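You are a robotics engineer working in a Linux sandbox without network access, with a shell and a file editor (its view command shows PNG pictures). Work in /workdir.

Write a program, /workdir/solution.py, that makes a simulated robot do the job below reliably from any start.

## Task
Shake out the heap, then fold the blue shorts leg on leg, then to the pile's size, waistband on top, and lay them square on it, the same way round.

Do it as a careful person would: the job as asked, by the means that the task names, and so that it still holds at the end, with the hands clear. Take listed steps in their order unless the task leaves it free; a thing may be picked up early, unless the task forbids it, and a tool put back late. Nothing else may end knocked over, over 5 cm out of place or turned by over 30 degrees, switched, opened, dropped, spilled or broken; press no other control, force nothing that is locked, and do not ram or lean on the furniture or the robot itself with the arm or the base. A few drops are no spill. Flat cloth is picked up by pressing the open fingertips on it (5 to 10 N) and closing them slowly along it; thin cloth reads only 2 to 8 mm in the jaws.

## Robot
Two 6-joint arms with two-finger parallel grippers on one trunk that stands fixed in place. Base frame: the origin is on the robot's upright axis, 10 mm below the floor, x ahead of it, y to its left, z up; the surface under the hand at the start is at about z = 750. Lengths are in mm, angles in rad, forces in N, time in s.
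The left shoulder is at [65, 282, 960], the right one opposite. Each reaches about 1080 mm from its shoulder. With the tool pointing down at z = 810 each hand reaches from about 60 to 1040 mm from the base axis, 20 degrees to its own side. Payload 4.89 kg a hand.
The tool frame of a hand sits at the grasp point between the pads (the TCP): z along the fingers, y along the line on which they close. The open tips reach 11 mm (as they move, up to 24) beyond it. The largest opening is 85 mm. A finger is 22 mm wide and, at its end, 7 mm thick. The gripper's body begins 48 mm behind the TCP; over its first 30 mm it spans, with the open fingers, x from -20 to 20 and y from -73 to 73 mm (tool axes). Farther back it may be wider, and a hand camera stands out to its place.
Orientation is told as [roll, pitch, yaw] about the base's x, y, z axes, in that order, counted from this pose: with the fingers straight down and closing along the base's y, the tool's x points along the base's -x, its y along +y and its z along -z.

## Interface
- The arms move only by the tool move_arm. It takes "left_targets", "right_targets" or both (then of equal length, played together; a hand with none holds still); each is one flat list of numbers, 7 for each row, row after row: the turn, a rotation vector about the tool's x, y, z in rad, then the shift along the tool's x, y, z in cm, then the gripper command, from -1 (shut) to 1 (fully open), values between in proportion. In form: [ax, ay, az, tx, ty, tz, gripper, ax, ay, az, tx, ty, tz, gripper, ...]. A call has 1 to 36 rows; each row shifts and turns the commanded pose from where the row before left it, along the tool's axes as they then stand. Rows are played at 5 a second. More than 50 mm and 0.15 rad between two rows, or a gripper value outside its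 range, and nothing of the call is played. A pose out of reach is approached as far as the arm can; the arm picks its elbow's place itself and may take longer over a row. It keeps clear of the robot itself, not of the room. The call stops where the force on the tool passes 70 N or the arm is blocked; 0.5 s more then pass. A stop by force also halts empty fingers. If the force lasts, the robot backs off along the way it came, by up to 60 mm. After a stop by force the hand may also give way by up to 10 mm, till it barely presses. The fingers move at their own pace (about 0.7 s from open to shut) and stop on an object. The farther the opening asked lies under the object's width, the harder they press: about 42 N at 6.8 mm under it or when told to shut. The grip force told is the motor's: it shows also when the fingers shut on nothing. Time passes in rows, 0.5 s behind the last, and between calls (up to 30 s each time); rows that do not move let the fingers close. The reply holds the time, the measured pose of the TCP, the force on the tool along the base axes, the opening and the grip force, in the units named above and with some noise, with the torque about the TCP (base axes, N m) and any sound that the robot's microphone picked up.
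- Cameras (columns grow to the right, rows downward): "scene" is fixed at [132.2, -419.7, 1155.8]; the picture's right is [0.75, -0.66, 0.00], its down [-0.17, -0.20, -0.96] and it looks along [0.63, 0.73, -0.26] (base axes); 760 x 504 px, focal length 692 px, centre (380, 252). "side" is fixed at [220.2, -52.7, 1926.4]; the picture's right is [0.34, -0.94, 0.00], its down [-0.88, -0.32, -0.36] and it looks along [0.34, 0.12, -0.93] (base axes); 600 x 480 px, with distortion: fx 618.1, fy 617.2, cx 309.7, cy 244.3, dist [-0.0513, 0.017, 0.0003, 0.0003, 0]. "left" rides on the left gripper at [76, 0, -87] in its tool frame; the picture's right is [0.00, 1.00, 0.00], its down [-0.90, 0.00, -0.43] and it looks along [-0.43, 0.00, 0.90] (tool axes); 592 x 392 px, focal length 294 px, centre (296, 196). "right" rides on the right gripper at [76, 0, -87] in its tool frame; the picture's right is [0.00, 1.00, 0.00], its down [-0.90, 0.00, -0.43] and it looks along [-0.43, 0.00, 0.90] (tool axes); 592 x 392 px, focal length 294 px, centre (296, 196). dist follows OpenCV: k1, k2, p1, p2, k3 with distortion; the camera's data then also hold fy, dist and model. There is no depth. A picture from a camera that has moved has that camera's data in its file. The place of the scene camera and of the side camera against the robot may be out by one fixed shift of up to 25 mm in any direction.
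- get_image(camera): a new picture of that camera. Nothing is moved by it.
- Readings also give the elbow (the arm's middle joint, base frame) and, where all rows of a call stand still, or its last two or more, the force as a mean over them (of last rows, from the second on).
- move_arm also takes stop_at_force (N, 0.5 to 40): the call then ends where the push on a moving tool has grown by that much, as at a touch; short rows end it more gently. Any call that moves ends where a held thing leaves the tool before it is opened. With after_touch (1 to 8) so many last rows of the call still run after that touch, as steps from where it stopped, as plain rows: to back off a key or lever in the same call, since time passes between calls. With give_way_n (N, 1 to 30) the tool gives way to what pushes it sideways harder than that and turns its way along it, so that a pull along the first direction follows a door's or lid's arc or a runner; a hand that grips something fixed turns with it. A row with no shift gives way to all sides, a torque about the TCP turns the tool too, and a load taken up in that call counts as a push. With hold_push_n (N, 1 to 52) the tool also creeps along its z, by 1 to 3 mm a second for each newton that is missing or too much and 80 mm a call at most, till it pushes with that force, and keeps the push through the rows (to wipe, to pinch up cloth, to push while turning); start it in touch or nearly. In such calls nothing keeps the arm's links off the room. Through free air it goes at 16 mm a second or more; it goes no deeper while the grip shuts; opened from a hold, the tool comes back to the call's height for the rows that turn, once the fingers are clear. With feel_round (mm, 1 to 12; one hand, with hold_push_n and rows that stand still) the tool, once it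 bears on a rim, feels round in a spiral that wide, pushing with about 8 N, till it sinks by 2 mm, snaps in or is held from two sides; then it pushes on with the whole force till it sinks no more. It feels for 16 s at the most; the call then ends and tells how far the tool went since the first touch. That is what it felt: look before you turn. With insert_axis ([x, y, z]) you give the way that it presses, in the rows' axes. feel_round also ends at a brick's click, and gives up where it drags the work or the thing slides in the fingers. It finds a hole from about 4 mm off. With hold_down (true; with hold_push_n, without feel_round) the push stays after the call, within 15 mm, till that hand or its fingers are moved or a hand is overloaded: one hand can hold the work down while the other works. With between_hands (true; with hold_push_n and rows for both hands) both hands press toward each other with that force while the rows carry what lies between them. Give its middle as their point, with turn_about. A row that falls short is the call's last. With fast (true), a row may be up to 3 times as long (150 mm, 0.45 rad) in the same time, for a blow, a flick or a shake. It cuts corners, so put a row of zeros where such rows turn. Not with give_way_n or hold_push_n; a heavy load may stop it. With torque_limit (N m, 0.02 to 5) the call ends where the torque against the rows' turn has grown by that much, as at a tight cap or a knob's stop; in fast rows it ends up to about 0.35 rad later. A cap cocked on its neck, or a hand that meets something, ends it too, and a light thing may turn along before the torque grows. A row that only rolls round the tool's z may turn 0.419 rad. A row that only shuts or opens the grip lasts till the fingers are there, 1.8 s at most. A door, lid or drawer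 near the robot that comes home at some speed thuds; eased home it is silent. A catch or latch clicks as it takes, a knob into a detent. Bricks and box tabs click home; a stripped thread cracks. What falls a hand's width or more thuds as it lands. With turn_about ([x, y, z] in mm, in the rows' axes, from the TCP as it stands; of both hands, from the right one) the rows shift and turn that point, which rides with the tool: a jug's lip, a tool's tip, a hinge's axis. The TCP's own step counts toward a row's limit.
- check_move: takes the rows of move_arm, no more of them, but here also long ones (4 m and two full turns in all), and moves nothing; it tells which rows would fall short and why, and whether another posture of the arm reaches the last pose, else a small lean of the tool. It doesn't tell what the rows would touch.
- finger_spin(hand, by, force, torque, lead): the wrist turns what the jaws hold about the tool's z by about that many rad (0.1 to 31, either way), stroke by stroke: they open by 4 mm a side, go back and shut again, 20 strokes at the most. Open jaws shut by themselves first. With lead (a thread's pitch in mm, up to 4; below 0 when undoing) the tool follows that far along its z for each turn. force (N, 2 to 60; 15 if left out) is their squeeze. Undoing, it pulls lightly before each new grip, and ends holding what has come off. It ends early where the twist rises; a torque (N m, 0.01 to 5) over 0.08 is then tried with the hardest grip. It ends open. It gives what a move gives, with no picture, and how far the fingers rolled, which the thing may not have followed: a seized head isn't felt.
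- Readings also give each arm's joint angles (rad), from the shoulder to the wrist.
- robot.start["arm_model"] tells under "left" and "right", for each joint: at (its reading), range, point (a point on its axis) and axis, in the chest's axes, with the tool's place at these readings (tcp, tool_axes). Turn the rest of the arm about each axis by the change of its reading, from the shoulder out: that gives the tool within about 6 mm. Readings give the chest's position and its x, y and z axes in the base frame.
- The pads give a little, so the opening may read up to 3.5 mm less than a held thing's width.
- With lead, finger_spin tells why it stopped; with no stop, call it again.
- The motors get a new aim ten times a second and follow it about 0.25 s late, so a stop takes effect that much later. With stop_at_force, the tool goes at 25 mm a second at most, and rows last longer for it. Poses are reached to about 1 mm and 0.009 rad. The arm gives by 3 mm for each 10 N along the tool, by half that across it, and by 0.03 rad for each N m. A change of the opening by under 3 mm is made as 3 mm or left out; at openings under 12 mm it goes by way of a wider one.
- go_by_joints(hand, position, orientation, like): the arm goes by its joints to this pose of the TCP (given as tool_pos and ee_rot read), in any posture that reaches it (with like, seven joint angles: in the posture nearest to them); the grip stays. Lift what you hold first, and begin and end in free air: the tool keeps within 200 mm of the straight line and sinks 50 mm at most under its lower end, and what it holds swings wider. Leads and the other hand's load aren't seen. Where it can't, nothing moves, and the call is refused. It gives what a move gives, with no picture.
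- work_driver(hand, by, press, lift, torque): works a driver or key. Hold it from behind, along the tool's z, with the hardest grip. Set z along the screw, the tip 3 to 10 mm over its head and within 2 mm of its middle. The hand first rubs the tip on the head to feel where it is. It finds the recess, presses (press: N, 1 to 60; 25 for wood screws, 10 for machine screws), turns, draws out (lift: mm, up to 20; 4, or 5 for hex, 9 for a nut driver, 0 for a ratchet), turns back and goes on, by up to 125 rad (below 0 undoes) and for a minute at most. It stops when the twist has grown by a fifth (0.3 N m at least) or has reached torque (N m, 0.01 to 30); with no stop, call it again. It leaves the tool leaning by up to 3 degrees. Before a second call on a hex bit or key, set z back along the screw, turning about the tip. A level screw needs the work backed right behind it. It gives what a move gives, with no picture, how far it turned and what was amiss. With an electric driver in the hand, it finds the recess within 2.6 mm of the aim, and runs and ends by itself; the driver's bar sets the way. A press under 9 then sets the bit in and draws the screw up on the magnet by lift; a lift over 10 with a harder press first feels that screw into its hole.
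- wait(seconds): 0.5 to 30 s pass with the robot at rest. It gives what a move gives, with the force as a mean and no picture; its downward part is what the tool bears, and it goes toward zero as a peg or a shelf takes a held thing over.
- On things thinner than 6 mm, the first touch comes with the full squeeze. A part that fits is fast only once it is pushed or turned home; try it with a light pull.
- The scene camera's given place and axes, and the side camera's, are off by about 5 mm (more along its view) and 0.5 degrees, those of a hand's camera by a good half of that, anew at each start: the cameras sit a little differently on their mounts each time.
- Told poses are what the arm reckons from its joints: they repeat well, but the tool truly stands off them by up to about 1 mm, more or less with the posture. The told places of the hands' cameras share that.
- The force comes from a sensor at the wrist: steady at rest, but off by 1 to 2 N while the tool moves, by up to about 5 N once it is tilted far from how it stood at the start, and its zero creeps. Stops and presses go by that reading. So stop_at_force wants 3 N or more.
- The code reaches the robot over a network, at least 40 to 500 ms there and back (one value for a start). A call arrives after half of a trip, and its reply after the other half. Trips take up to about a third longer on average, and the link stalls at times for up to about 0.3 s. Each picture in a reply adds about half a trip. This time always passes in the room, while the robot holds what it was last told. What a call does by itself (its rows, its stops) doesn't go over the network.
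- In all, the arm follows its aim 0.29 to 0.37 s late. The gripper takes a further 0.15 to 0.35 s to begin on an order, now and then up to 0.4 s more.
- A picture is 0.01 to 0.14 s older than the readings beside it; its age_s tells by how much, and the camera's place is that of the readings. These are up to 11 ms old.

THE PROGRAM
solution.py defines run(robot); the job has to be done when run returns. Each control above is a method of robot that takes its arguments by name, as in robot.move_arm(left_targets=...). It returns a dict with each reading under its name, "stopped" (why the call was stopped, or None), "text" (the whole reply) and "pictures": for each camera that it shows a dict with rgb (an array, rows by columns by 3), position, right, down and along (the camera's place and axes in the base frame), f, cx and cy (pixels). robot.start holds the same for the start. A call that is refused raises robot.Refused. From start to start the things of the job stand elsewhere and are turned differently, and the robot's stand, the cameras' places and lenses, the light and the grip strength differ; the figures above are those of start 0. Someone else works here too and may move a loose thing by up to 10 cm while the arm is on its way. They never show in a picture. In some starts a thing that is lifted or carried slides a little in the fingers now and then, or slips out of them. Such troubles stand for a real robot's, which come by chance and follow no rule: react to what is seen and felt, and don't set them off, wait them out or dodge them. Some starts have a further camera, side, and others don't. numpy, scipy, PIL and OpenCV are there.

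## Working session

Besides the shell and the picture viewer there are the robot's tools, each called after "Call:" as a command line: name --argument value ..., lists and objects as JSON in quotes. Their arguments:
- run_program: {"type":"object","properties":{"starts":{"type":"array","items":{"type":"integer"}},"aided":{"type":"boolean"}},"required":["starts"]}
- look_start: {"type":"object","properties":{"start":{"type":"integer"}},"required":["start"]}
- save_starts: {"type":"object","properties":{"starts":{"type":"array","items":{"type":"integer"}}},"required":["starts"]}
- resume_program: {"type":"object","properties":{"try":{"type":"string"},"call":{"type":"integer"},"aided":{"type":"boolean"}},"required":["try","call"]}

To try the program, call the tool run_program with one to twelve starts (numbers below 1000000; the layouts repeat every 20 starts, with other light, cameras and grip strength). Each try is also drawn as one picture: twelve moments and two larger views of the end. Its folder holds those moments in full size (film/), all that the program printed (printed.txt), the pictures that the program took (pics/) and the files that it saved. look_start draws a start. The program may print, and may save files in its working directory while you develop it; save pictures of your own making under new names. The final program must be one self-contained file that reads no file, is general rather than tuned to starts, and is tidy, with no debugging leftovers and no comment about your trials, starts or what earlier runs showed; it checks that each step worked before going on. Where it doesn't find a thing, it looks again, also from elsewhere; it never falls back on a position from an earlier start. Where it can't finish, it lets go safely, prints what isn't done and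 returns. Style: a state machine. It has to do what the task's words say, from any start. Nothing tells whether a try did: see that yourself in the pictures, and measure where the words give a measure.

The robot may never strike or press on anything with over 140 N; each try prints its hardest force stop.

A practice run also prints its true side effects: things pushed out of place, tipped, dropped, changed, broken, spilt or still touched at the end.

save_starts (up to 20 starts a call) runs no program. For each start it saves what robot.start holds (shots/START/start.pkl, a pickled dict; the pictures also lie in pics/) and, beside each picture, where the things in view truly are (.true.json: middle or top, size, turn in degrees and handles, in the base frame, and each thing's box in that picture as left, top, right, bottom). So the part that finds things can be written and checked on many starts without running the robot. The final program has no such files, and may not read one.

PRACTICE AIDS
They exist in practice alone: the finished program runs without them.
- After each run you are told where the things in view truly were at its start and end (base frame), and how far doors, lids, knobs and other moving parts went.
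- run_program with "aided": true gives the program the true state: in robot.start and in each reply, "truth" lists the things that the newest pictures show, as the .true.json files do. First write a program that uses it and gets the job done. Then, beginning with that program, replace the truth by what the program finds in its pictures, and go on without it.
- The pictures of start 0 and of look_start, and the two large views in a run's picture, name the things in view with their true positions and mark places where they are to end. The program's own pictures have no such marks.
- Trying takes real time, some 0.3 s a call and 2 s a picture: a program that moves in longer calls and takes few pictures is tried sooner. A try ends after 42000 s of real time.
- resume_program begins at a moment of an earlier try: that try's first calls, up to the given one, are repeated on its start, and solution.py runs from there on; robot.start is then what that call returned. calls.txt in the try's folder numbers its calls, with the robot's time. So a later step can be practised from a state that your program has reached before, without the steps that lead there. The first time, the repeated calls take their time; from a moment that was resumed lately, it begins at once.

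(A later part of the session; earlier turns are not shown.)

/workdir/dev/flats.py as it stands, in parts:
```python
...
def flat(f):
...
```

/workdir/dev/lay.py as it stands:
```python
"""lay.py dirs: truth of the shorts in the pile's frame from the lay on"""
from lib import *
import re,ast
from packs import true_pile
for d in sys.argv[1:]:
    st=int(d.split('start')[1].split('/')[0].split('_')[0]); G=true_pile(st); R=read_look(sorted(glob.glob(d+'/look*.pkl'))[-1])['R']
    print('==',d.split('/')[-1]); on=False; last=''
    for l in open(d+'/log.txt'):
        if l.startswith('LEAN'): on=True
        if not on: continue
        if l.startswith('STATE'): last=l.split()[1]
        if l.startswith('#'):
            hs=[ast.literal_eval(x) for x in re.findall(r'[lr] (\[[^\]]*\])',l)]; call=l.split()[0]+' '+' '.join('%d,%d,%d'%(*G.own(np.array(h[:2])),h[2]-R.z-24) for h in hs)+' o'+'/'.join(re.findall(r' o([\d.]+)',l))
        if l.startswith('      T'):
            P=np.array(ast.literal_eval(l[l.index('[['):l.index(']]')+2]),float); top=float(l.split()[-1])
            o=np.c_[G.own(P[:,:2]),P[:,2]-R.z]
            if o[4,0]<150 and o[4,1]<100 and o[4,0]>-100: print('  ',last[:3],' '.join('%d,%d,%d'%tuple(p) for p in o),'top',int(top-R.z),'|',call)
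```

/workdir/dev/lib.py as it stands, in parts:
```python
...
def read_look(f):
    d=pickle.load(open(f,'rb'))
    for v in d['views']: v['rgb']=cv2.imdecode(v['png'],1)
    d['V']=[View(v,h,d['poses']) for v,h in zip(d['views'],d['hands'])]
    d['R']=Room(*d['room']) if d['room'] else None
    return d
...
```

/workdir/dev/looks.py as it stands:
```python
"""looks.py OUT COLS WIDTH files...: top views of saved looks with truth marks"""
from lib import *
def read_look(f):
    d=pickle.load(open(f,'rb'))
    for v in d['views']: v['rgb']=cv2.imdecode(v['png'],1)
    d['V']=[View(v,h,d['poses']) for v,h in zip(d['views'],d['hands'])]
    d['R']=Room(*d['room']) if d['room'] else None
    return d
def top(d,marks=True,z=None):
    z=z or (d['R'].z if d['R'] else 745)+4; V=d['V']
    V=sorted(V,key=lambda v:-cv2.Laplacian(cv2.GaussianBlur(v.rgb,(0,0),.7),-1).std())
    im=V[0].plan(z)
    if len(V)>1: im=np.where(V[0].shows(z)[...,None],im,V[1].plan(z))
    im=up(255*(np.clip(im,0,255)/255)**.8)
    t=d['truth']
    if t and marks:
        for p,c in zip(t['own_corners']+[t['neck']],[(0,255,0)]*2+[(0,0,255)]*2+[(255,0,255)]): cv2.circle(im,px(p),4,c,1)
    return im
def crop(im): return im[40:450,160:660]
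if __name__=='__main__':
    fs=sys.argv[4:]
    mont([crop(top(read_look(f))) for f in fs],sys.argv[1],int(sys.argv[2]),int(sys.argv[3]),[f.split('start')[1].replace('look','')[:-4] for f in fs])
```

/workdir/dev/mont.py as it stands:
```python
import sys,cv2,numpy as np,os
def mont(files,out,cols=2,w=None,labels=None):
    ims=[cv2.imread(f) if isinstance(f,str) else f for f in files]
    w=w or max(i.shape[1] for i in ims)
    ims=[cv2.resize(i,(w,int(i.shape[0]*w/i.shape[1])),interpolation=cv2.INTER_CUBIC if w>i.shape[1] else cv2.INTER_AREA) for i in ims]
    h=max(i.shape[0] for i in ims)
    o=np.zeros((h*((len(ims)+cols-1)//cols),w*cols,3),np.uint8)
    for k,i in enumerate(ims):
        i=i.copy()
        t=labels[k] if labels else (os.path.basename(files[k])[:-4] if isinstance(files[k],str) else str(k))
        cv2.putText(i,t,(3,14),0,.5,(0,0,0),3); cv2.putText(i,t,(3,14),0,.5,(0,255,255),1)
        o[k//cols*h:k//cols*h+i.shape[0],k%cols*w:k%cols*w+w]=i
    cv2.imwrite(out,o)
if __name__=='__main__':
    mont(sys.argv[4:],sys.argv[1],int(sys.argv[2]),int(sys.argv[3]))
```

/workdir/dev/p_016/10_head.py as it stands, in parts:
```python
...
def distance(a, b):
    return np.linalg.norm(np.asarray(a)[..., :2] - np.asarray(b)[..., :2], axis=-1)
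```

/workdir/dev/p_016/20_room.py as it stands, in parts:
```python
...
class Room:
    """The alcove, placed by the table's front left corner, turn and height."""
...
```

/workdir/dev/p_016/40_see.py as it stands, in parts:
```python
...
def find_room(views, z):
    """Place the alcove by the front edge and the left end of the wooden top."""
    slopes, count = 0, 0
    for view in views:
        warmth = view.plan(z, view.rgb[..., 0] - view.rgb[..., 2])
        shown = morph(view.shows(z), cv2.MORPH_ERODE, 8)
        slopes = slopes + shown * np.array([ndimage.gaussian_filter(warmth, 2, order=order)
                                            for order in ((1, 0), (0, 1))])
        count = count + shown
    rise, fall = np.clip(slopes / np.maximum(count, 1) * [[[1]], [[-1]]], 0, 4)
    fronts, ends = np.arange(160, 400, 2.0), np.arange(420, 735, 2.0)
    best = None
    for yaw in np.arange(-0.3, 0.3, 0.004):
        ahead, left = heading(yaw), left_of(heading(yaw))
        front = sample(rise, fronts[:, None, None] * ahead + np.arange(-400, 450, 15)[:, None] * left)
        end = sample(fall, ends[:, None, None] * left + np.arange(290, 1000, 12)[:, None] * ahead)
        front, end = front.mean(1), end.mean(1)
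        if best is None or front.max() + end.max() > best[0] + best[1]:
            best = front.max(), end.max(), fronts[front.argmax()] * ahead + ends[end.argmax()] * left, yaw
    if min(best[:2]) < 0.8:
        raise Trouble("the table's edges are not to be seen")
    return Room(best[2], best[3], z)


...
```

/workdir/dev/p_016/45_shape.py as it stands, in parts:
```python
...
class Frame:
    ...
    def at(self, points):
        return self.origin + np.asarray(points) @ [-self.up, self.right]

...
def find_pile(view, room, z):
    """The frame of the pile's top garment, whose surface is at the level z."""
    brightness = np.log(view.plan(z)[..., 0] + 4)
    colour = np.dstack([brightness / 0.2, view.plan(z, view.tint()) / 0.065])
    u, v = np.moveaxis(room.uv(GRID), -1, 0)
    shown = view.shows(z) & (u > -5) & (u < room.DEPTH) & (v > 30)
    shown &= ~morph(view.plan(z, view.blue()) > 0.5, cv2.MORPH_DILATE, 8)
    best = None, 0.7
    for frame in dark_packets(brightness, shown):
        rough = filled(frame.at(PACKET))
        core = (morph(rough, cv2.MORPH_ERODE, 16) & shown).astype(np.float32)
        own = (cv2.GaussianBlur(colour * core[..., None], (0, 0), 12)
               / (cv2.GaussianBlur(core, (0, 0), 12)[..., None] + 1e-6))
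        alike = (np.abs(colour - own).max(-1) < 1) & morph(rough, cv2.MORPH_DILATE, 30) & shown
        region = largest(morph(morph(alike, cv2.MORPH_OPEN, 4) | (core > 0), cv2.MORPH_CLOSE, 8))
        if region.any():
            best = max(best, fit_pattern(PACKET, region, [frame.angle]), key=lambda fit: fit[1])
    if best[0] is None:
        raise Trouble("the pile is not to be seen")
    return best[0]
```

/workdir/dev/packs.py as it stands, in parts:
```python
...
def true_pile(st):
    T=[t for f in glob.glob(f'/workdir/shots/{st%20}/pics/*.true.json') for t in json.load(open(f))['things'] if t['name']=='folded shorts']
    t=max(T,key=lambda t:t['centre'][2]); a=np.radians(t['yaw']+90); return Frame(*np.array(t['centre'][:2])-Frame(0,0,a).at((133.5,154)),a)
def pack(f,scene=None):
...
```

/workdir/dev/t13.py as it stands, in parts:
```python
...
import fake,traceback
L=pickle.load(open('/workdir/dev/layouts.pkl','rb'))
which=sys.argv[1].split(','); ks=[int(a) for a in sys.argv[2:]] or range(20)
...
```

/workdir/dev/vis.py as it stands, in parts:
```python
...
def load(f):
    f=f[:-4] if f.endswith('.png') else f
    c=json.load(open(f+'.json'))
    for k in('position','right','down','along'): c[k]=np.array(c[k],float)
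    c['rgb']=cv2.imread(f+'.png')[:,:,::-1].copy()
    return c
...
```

View /workdir/v/a.png

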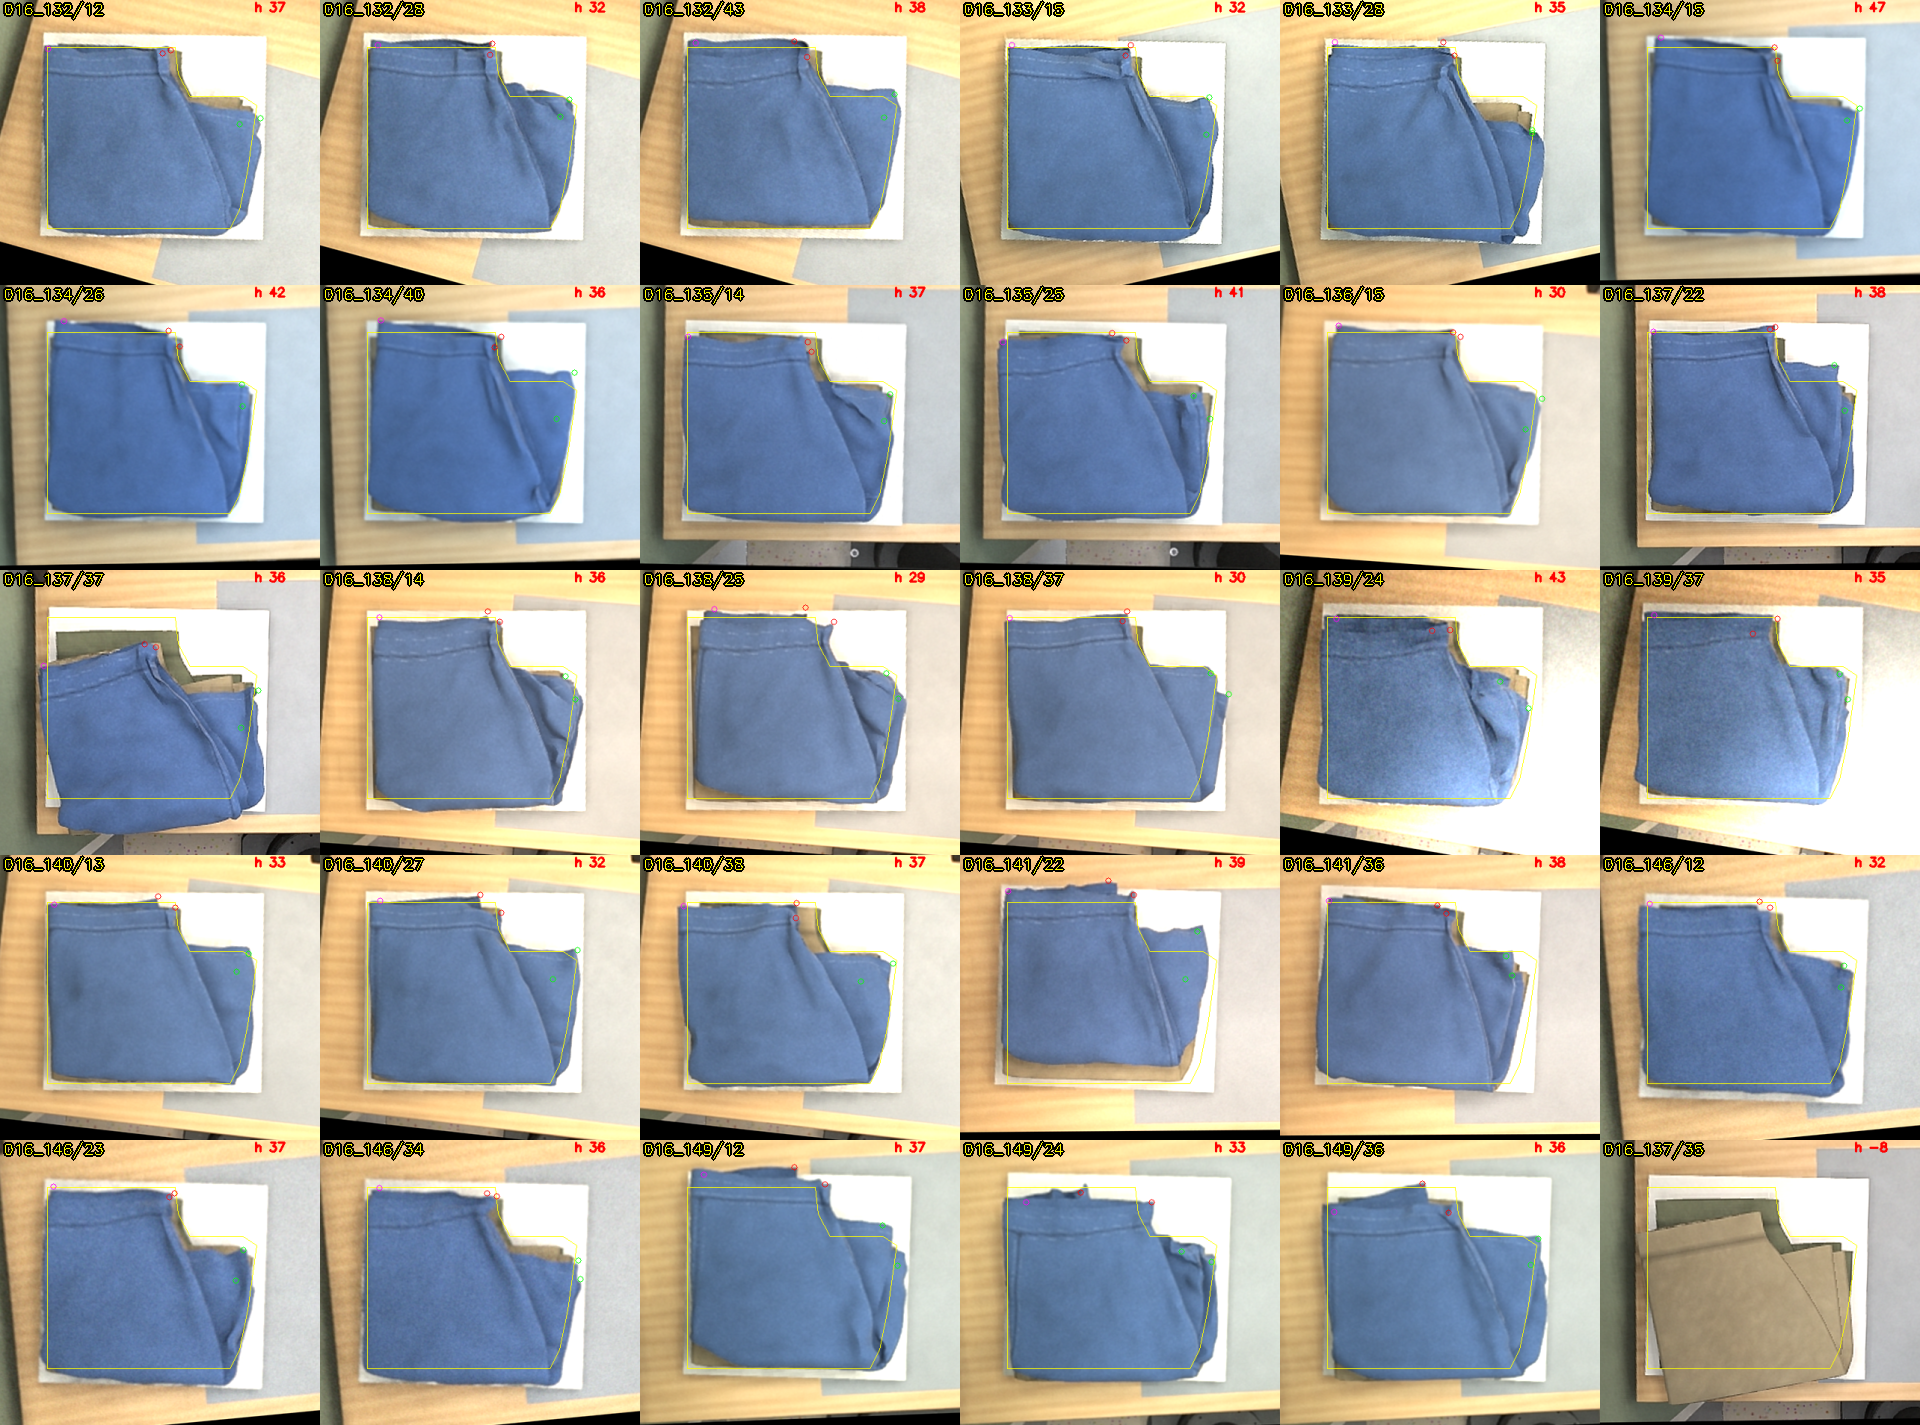

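```bash
cd /workdir/dev; awk '/LOOK 23 /,/LOOK 26 /' ../runs/016_start137/log.txt | grep -v "^   " | grep -v "n1[0-9] {'fast" | cut -c1-200 | head -20; python3 - <<'E'
from lib import *
from packs import pack
ims=[pack('../runs/016_start137/look%02d.pkl'%n) for n in (23,24,25,26)]+[pack('../runs/016_start149/look%02d.pkl'%n) for n in (13,14)]
from flats import flat
ims+=[flat('../runs/016_start%d/look%02d.pkl'%a) for a in ((149,7),(149,9),(149,31),(149,33),(141,17),(141,19))]
d=read_look('../runs/016_start133/look01.pkl'); ims+=[np.ascontiguousarray(v.rgb[...,::-1]).astype(np.uint8) for v in d['V']]
mont(ims,'../v/a.png',7,270,[str(i) for i in range(len(ims))])
E
python3 lay.py ../runs/016_start149 | grep -A2 " o[6-9]\.[0-9]/[6-9]" | grep -v "^   [STR]" | cut -c1-130 | head -12;  python3 lay.py ../runs/016_start141 | head -5 | cut -c1-130
```

```text
LOOK 23 call 216
STATE TAKE_CORNER 12 12
#218 t556.8 w4532 n7   | r [632, 388, 818] F[-0.4, 0.3, -0.1] o38.1
#219 t565.5 w4656 n6 {'hold_push_n': 8.0}  | r [645, 399, 790] F[2.7, -1.4, 3.8] o0.0
TROUBLE the pinch caught no cloth @ ['take_corner', 'pinch', 'pinch', 'check_hold']
STATE RECOVER 12 12
#220 t568.2 w4691 n1   | r [646, 398, 791] F[1.9, -0.4, 0.1] o59.8
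#221 t570.0 w4711 n4   | r [642, 398, 857] F[-0.6, 0.0, -0.2] o60.9
STATE INSPECT 12 12
LOOK 24 call 224
STATE TAKE_CORNER 12 12
#226 t581.4 w4726 n6   | r [615, 415, 816] F[-0.4, 0.5, -0.3] o50.4
#227 t595.3 w4925 n6 {'hold_push_n': 8.0}  | r [628, 428, 794] F[0.0, -0.2, 8.4] o3.5
STATE TRAIL_OUT 12 12
TROUBLE the arms have no room for the move @ ['trail_out', 'plan']
STATE RECOVER 12 12
#228 t598.3 w4969 n1   | r [628, 427, 794] F[1.2, 0.5, 0.1] o60.5
#229 t600.1 w4990 n4   | r [626, 426, 856] F[-0.6, 0.1, -1.1] o60.9
STATE INSPECT 12 12
LOOK 25 call 232
   FOL -23,290,144 -51,310,123 -55,146,46 -78,180,98 -99,25,93 top 328 | #362 -35,67,292 -31,267,289 o6.8/6.8
   FOL 114,298,52 75,309,47 -11,146,10 -3,178,45 -6,10,67 top 96 | #363 199,64,58 202,266,54 o6.8/6.8
   FOL 113,298,52 75,309,46 -11,146,10 -4,179,42 -7,8,65 top 96 | #364 199,65,58 202,266,55 o29.5/29.5
   FOL 114,298,52 75,309,48 -7,139,49 35,177,59 35,9,78 top 78 | #365 260,66,145 264,268,142 o29.5/29.5
== 016_start141
    -39,297,115 -6,270,123 -85,182,69 -71,152,57 -98,9,86 top 333 | #203 -56,71,292 -46,256,291 o7.6/7.6
    33,275,43 112,262,42 -31,179,24 -35,149,20 -33,-4,33 top 99 | #204 174,53,56 188,237,56 o7.6/7.9
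    33,275,41 113,261,42 -30,177,17 -32,148,14 -32,-4,30 top 95 | #205 174,53,57 188,237,57 o29.5/29.5
    44,279,44 113,261,42 -10,186,51 -32,148,41 -17,1,56 top 81 | #206 234,53,144 247,236,144 o29.5/29.5
```

View /workdir/v/a.png

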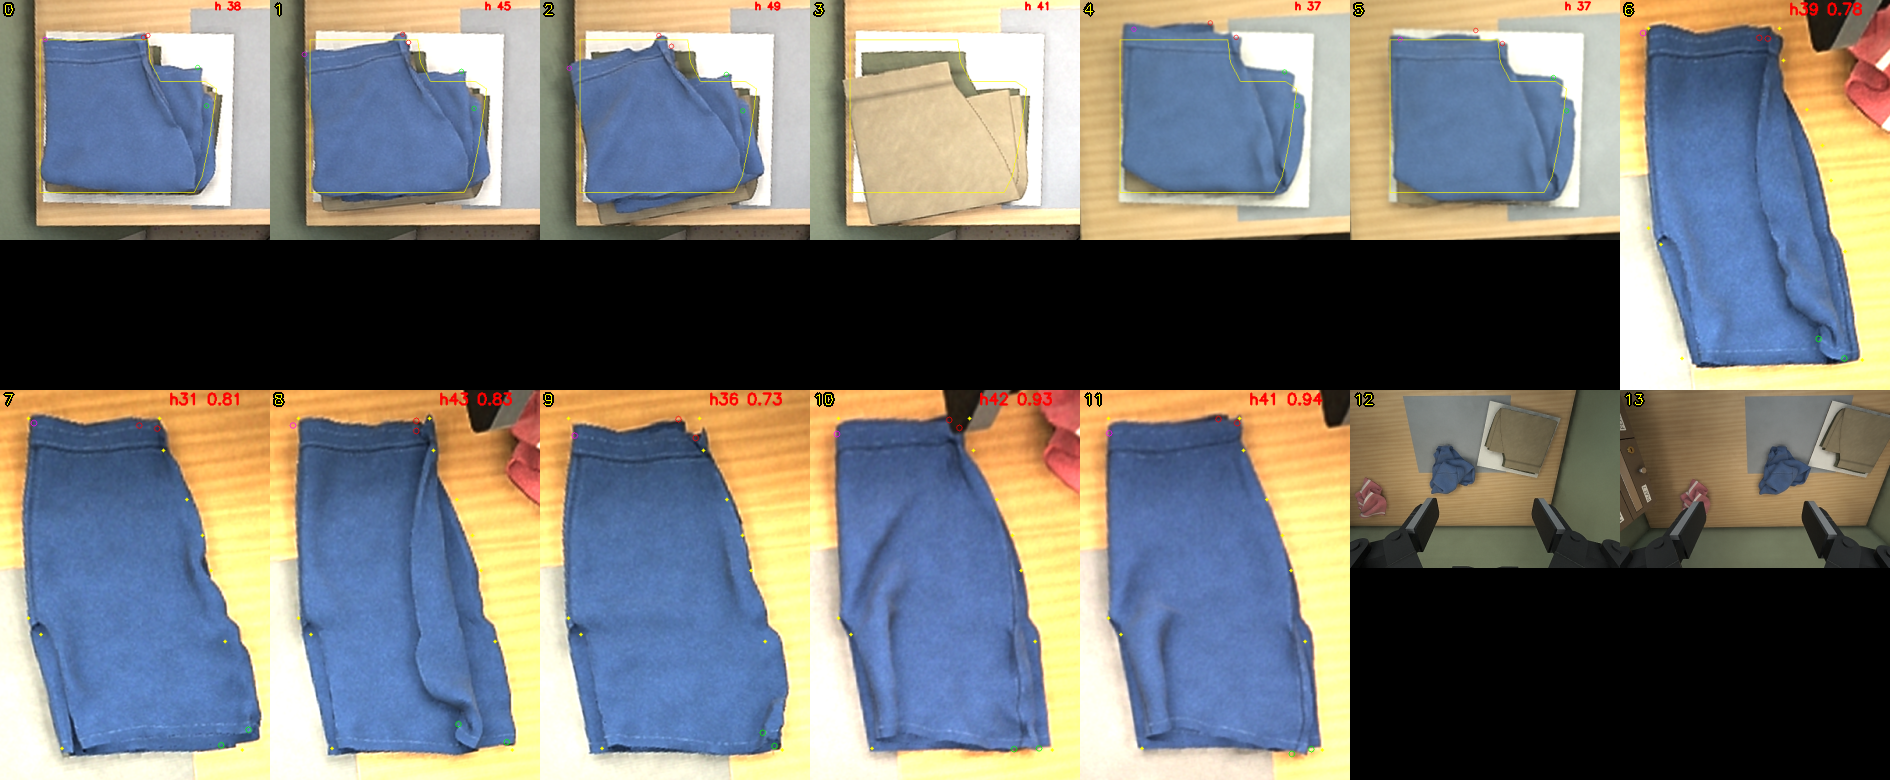

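```bash
cd /workdir/dev; cat > t29.py <<'E'
"""margins of find_room / find_pile on all first looks"""
from lib import *
import lib,re
from packs import true_pile
src=open('p/40_see.py').read().replace("    if min(best[:2]) <","    SC[:]=best[:2]\n    if 0 and min(best[:2]) <"); lib.SC=SC=[0,0]; exec(src,lib.__dict__)
src=open('p/45_shape.py').read().replace("    if best[0] is None:\n        raise","    SP[0]=best[1]\n    if best[0] is None:\n        raise"); lib.SP=SP=[0]; exec(src,lib.__dict__)
L=pickle.load(open('layouts.pkl','rb')); rows=[]
for f in sorted(glob.glob('/workdir/runs/01[0-9]_start*/look01.pkl'))[int(sys.argv[1])::2]:
    st=int(re.search(r'start(\d+)',f).group(1)); d=read_look(f)
    try: z=pickle.load(open(f.replace('look01','look03'),'rb'))['room'][2]
    except Exception: continue
    R0=Room(*L[st%20][0]); R=lib.find_room(d['V'],z); P=lib.find_pile(d['V'][0],R,z+40); G=true_pile(st)
    rows.append((st,*SC,distance(R.corner,R0.corner),100*(R.yaw-R0.yaw),SP[0],distance(P.at((133,154)),G.at((133,154))),*[np.median(v.rgb[50:200,200:400].sum(-1))/3 for v in d['V']]))
np.save('/tmp/r%s.npy'%sys.argv[1],rows)
E
(OMP_NUM_THREADS=1 python3 t29.py 0 & OMP_NUM_THREADS=1 python3 t29.py 1; wait); python3 -c "
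import numpy as np; np.set_printoptions(precision=2,suppress=True,linewidth=170)
r=np.r_[np.load('/tmp/r0.npy'),np.load('/tmp/r1.npy')]; print(len(r)); print(np.percentile(r,[0,10,50,90,100],axis=0)); print(r[np.argsort(r[:,1:3].min(1))[:6]])"
```

```text
72
[[ 52.     0.4    2.49   0.    -2.4    0.95   0.36 110.33 112.67]
 [ 59.1    3.26   3.13   0.    -1.2    0.97   1.6  127.37 131.67]
 [ 87.5    4.     3.33   6.38   0.     0.98   4.33 146.67 161.  ]
 [135.9    4.     3.63  15.37   1.2    0.99   7.96 175.03 187.77]
 [149.     4.     3.8   69.17   2.     0.99  10.97 202.   204.33]]
[[133.     0.4    3.47  69.17   1.2    0.99   8.39 110.33 125.  ]
 [ 73.     1.04   3.4    6.32   0.     0.98   1.83 116.   171.67]
 [115.     1.36   3.33   6.31  -0.8    0.98   3.76 126.33 163.67]
 [ 53.     1.58   3.39   0.     0.     0.98   1.14 136.   168.67]
 [135.     1.69   3.39  13.39  -1.2    0.98   2.79 188.33 176.  ]
 [ 93.     2.35   3.4    4.47   0.     0.98   2.12 152.33 155.  ]]
```

```bash
cd /workdir/dev; R=../runs/016_start; awk '/LOOK 26 /,0' ${R}135/log.txt | grep -E "^(LOOK|STATE T|TAIL|TROUB)|hold_push" | cut -c1-120 | sed 's/ call.*//; s/ 12 12//; s/{.*}//' | tr '\n' ';'; python3 looks.py ../v/a.png 6 320 ${R}135/look{27,28,29,30,31,32,33,34,35,36}.pkl ${R}137/look{05,06,09,10,11,12,14,15}.pkl ${R}139/look{07,08,09,11,12,13,14}.pkl ${R}141/look05.pkl ${R}133/look31.pkl ${R}136/look{21,24,26}.pkl
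```

```text
LOOK 26;STATE TAKE_CORNER;#288 t677.4 w5388 n6   | r [519, 423, 822] F[-5.4, 3.4, 8.0] o8.1;STATE TRAIL_OUT;TROUBLE the cloth slipped out of the fingers @ ['trail_out', 'carry', 'check_hold'];LOOK 27;STATE TAKE_CORNER;#297 t700.3 w5546 n6   | r [270, 295, 820] F[-0.3, 2.2, 7.9] o5.9;STATE TRAIL_OUT;LOOK 28;STATE TAKE_CORNER;#309 t730.7 w5828 n6   | r [661, -191, 780] F[-2.7, 0.8, 7.6] o8.1;STATE TRAIL_OUT;STATE TAKE_TAIL;LOOK 29;LOOK 30;LOOK 31;TAIL [539.16 791.44] 107.44346367357724;TROUBLE the tail of the shorts is not to be seen @ ['take_tail'];STATE TRAIL_OUT;LOOK 32;STATE TAKE_CORNER;#331 t783.6 w6405 n6   | r [710, -171, 783] F[0.3, 0.3, 8.9] o6.4;STATE TRAIL_OUT;STATE TAKE_TAIL;LOOK 33;TAIL [467.37 869.4 ] 133.05389696601645;TROUBLE the tail of the shorts is not to be seen @ ['take_tail'];STATE TRAIL_OUT;LOOK 34;STATE TAKE_CORNER;#349 t827.9 w6803 n6   | r [676, -180, 780] F[0.9, -0.8, 10.0] o7.3;STATE TRAIL_OUT;STATE TAKE_TAIL;LOOK 35;LOOK 36;LOOK 37;TAIL [494.58 796.97] 134.19160243614715;TROUBLE the tail of the shorts is not to be seen @ ['take_tail'];STATE TRAIL_OUT;LOOK 38;
```

View /workdir/v/a.png

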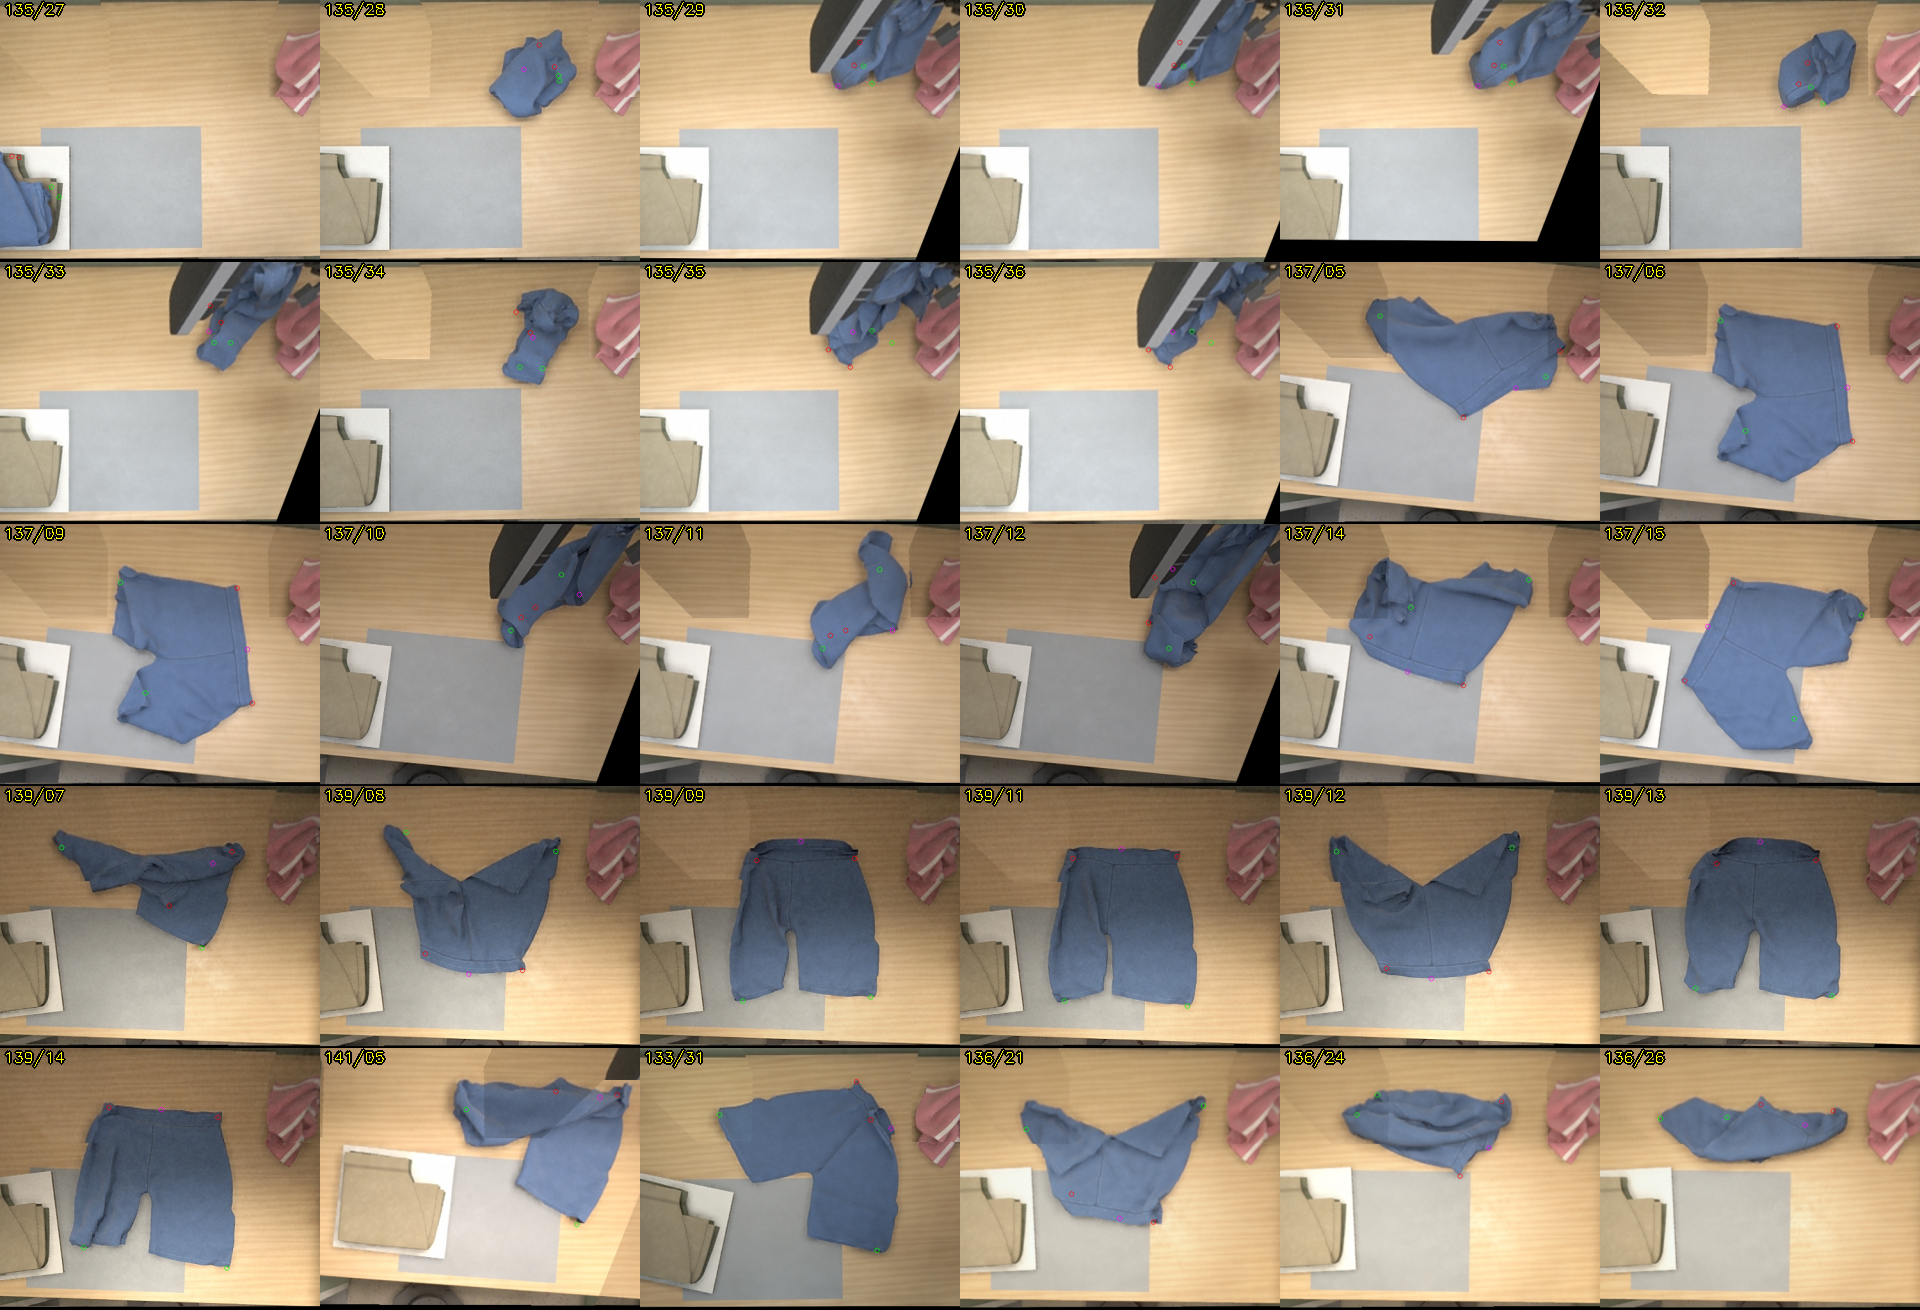

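```bash
cd /workdir/dev; python3 packs.py ../v/a.png 4 450 $(ls ../runs/016_start{134,139,135,132,149}/pics/*scene.png | grep -v 000_ | head -12)
```

```text
(no output)
```

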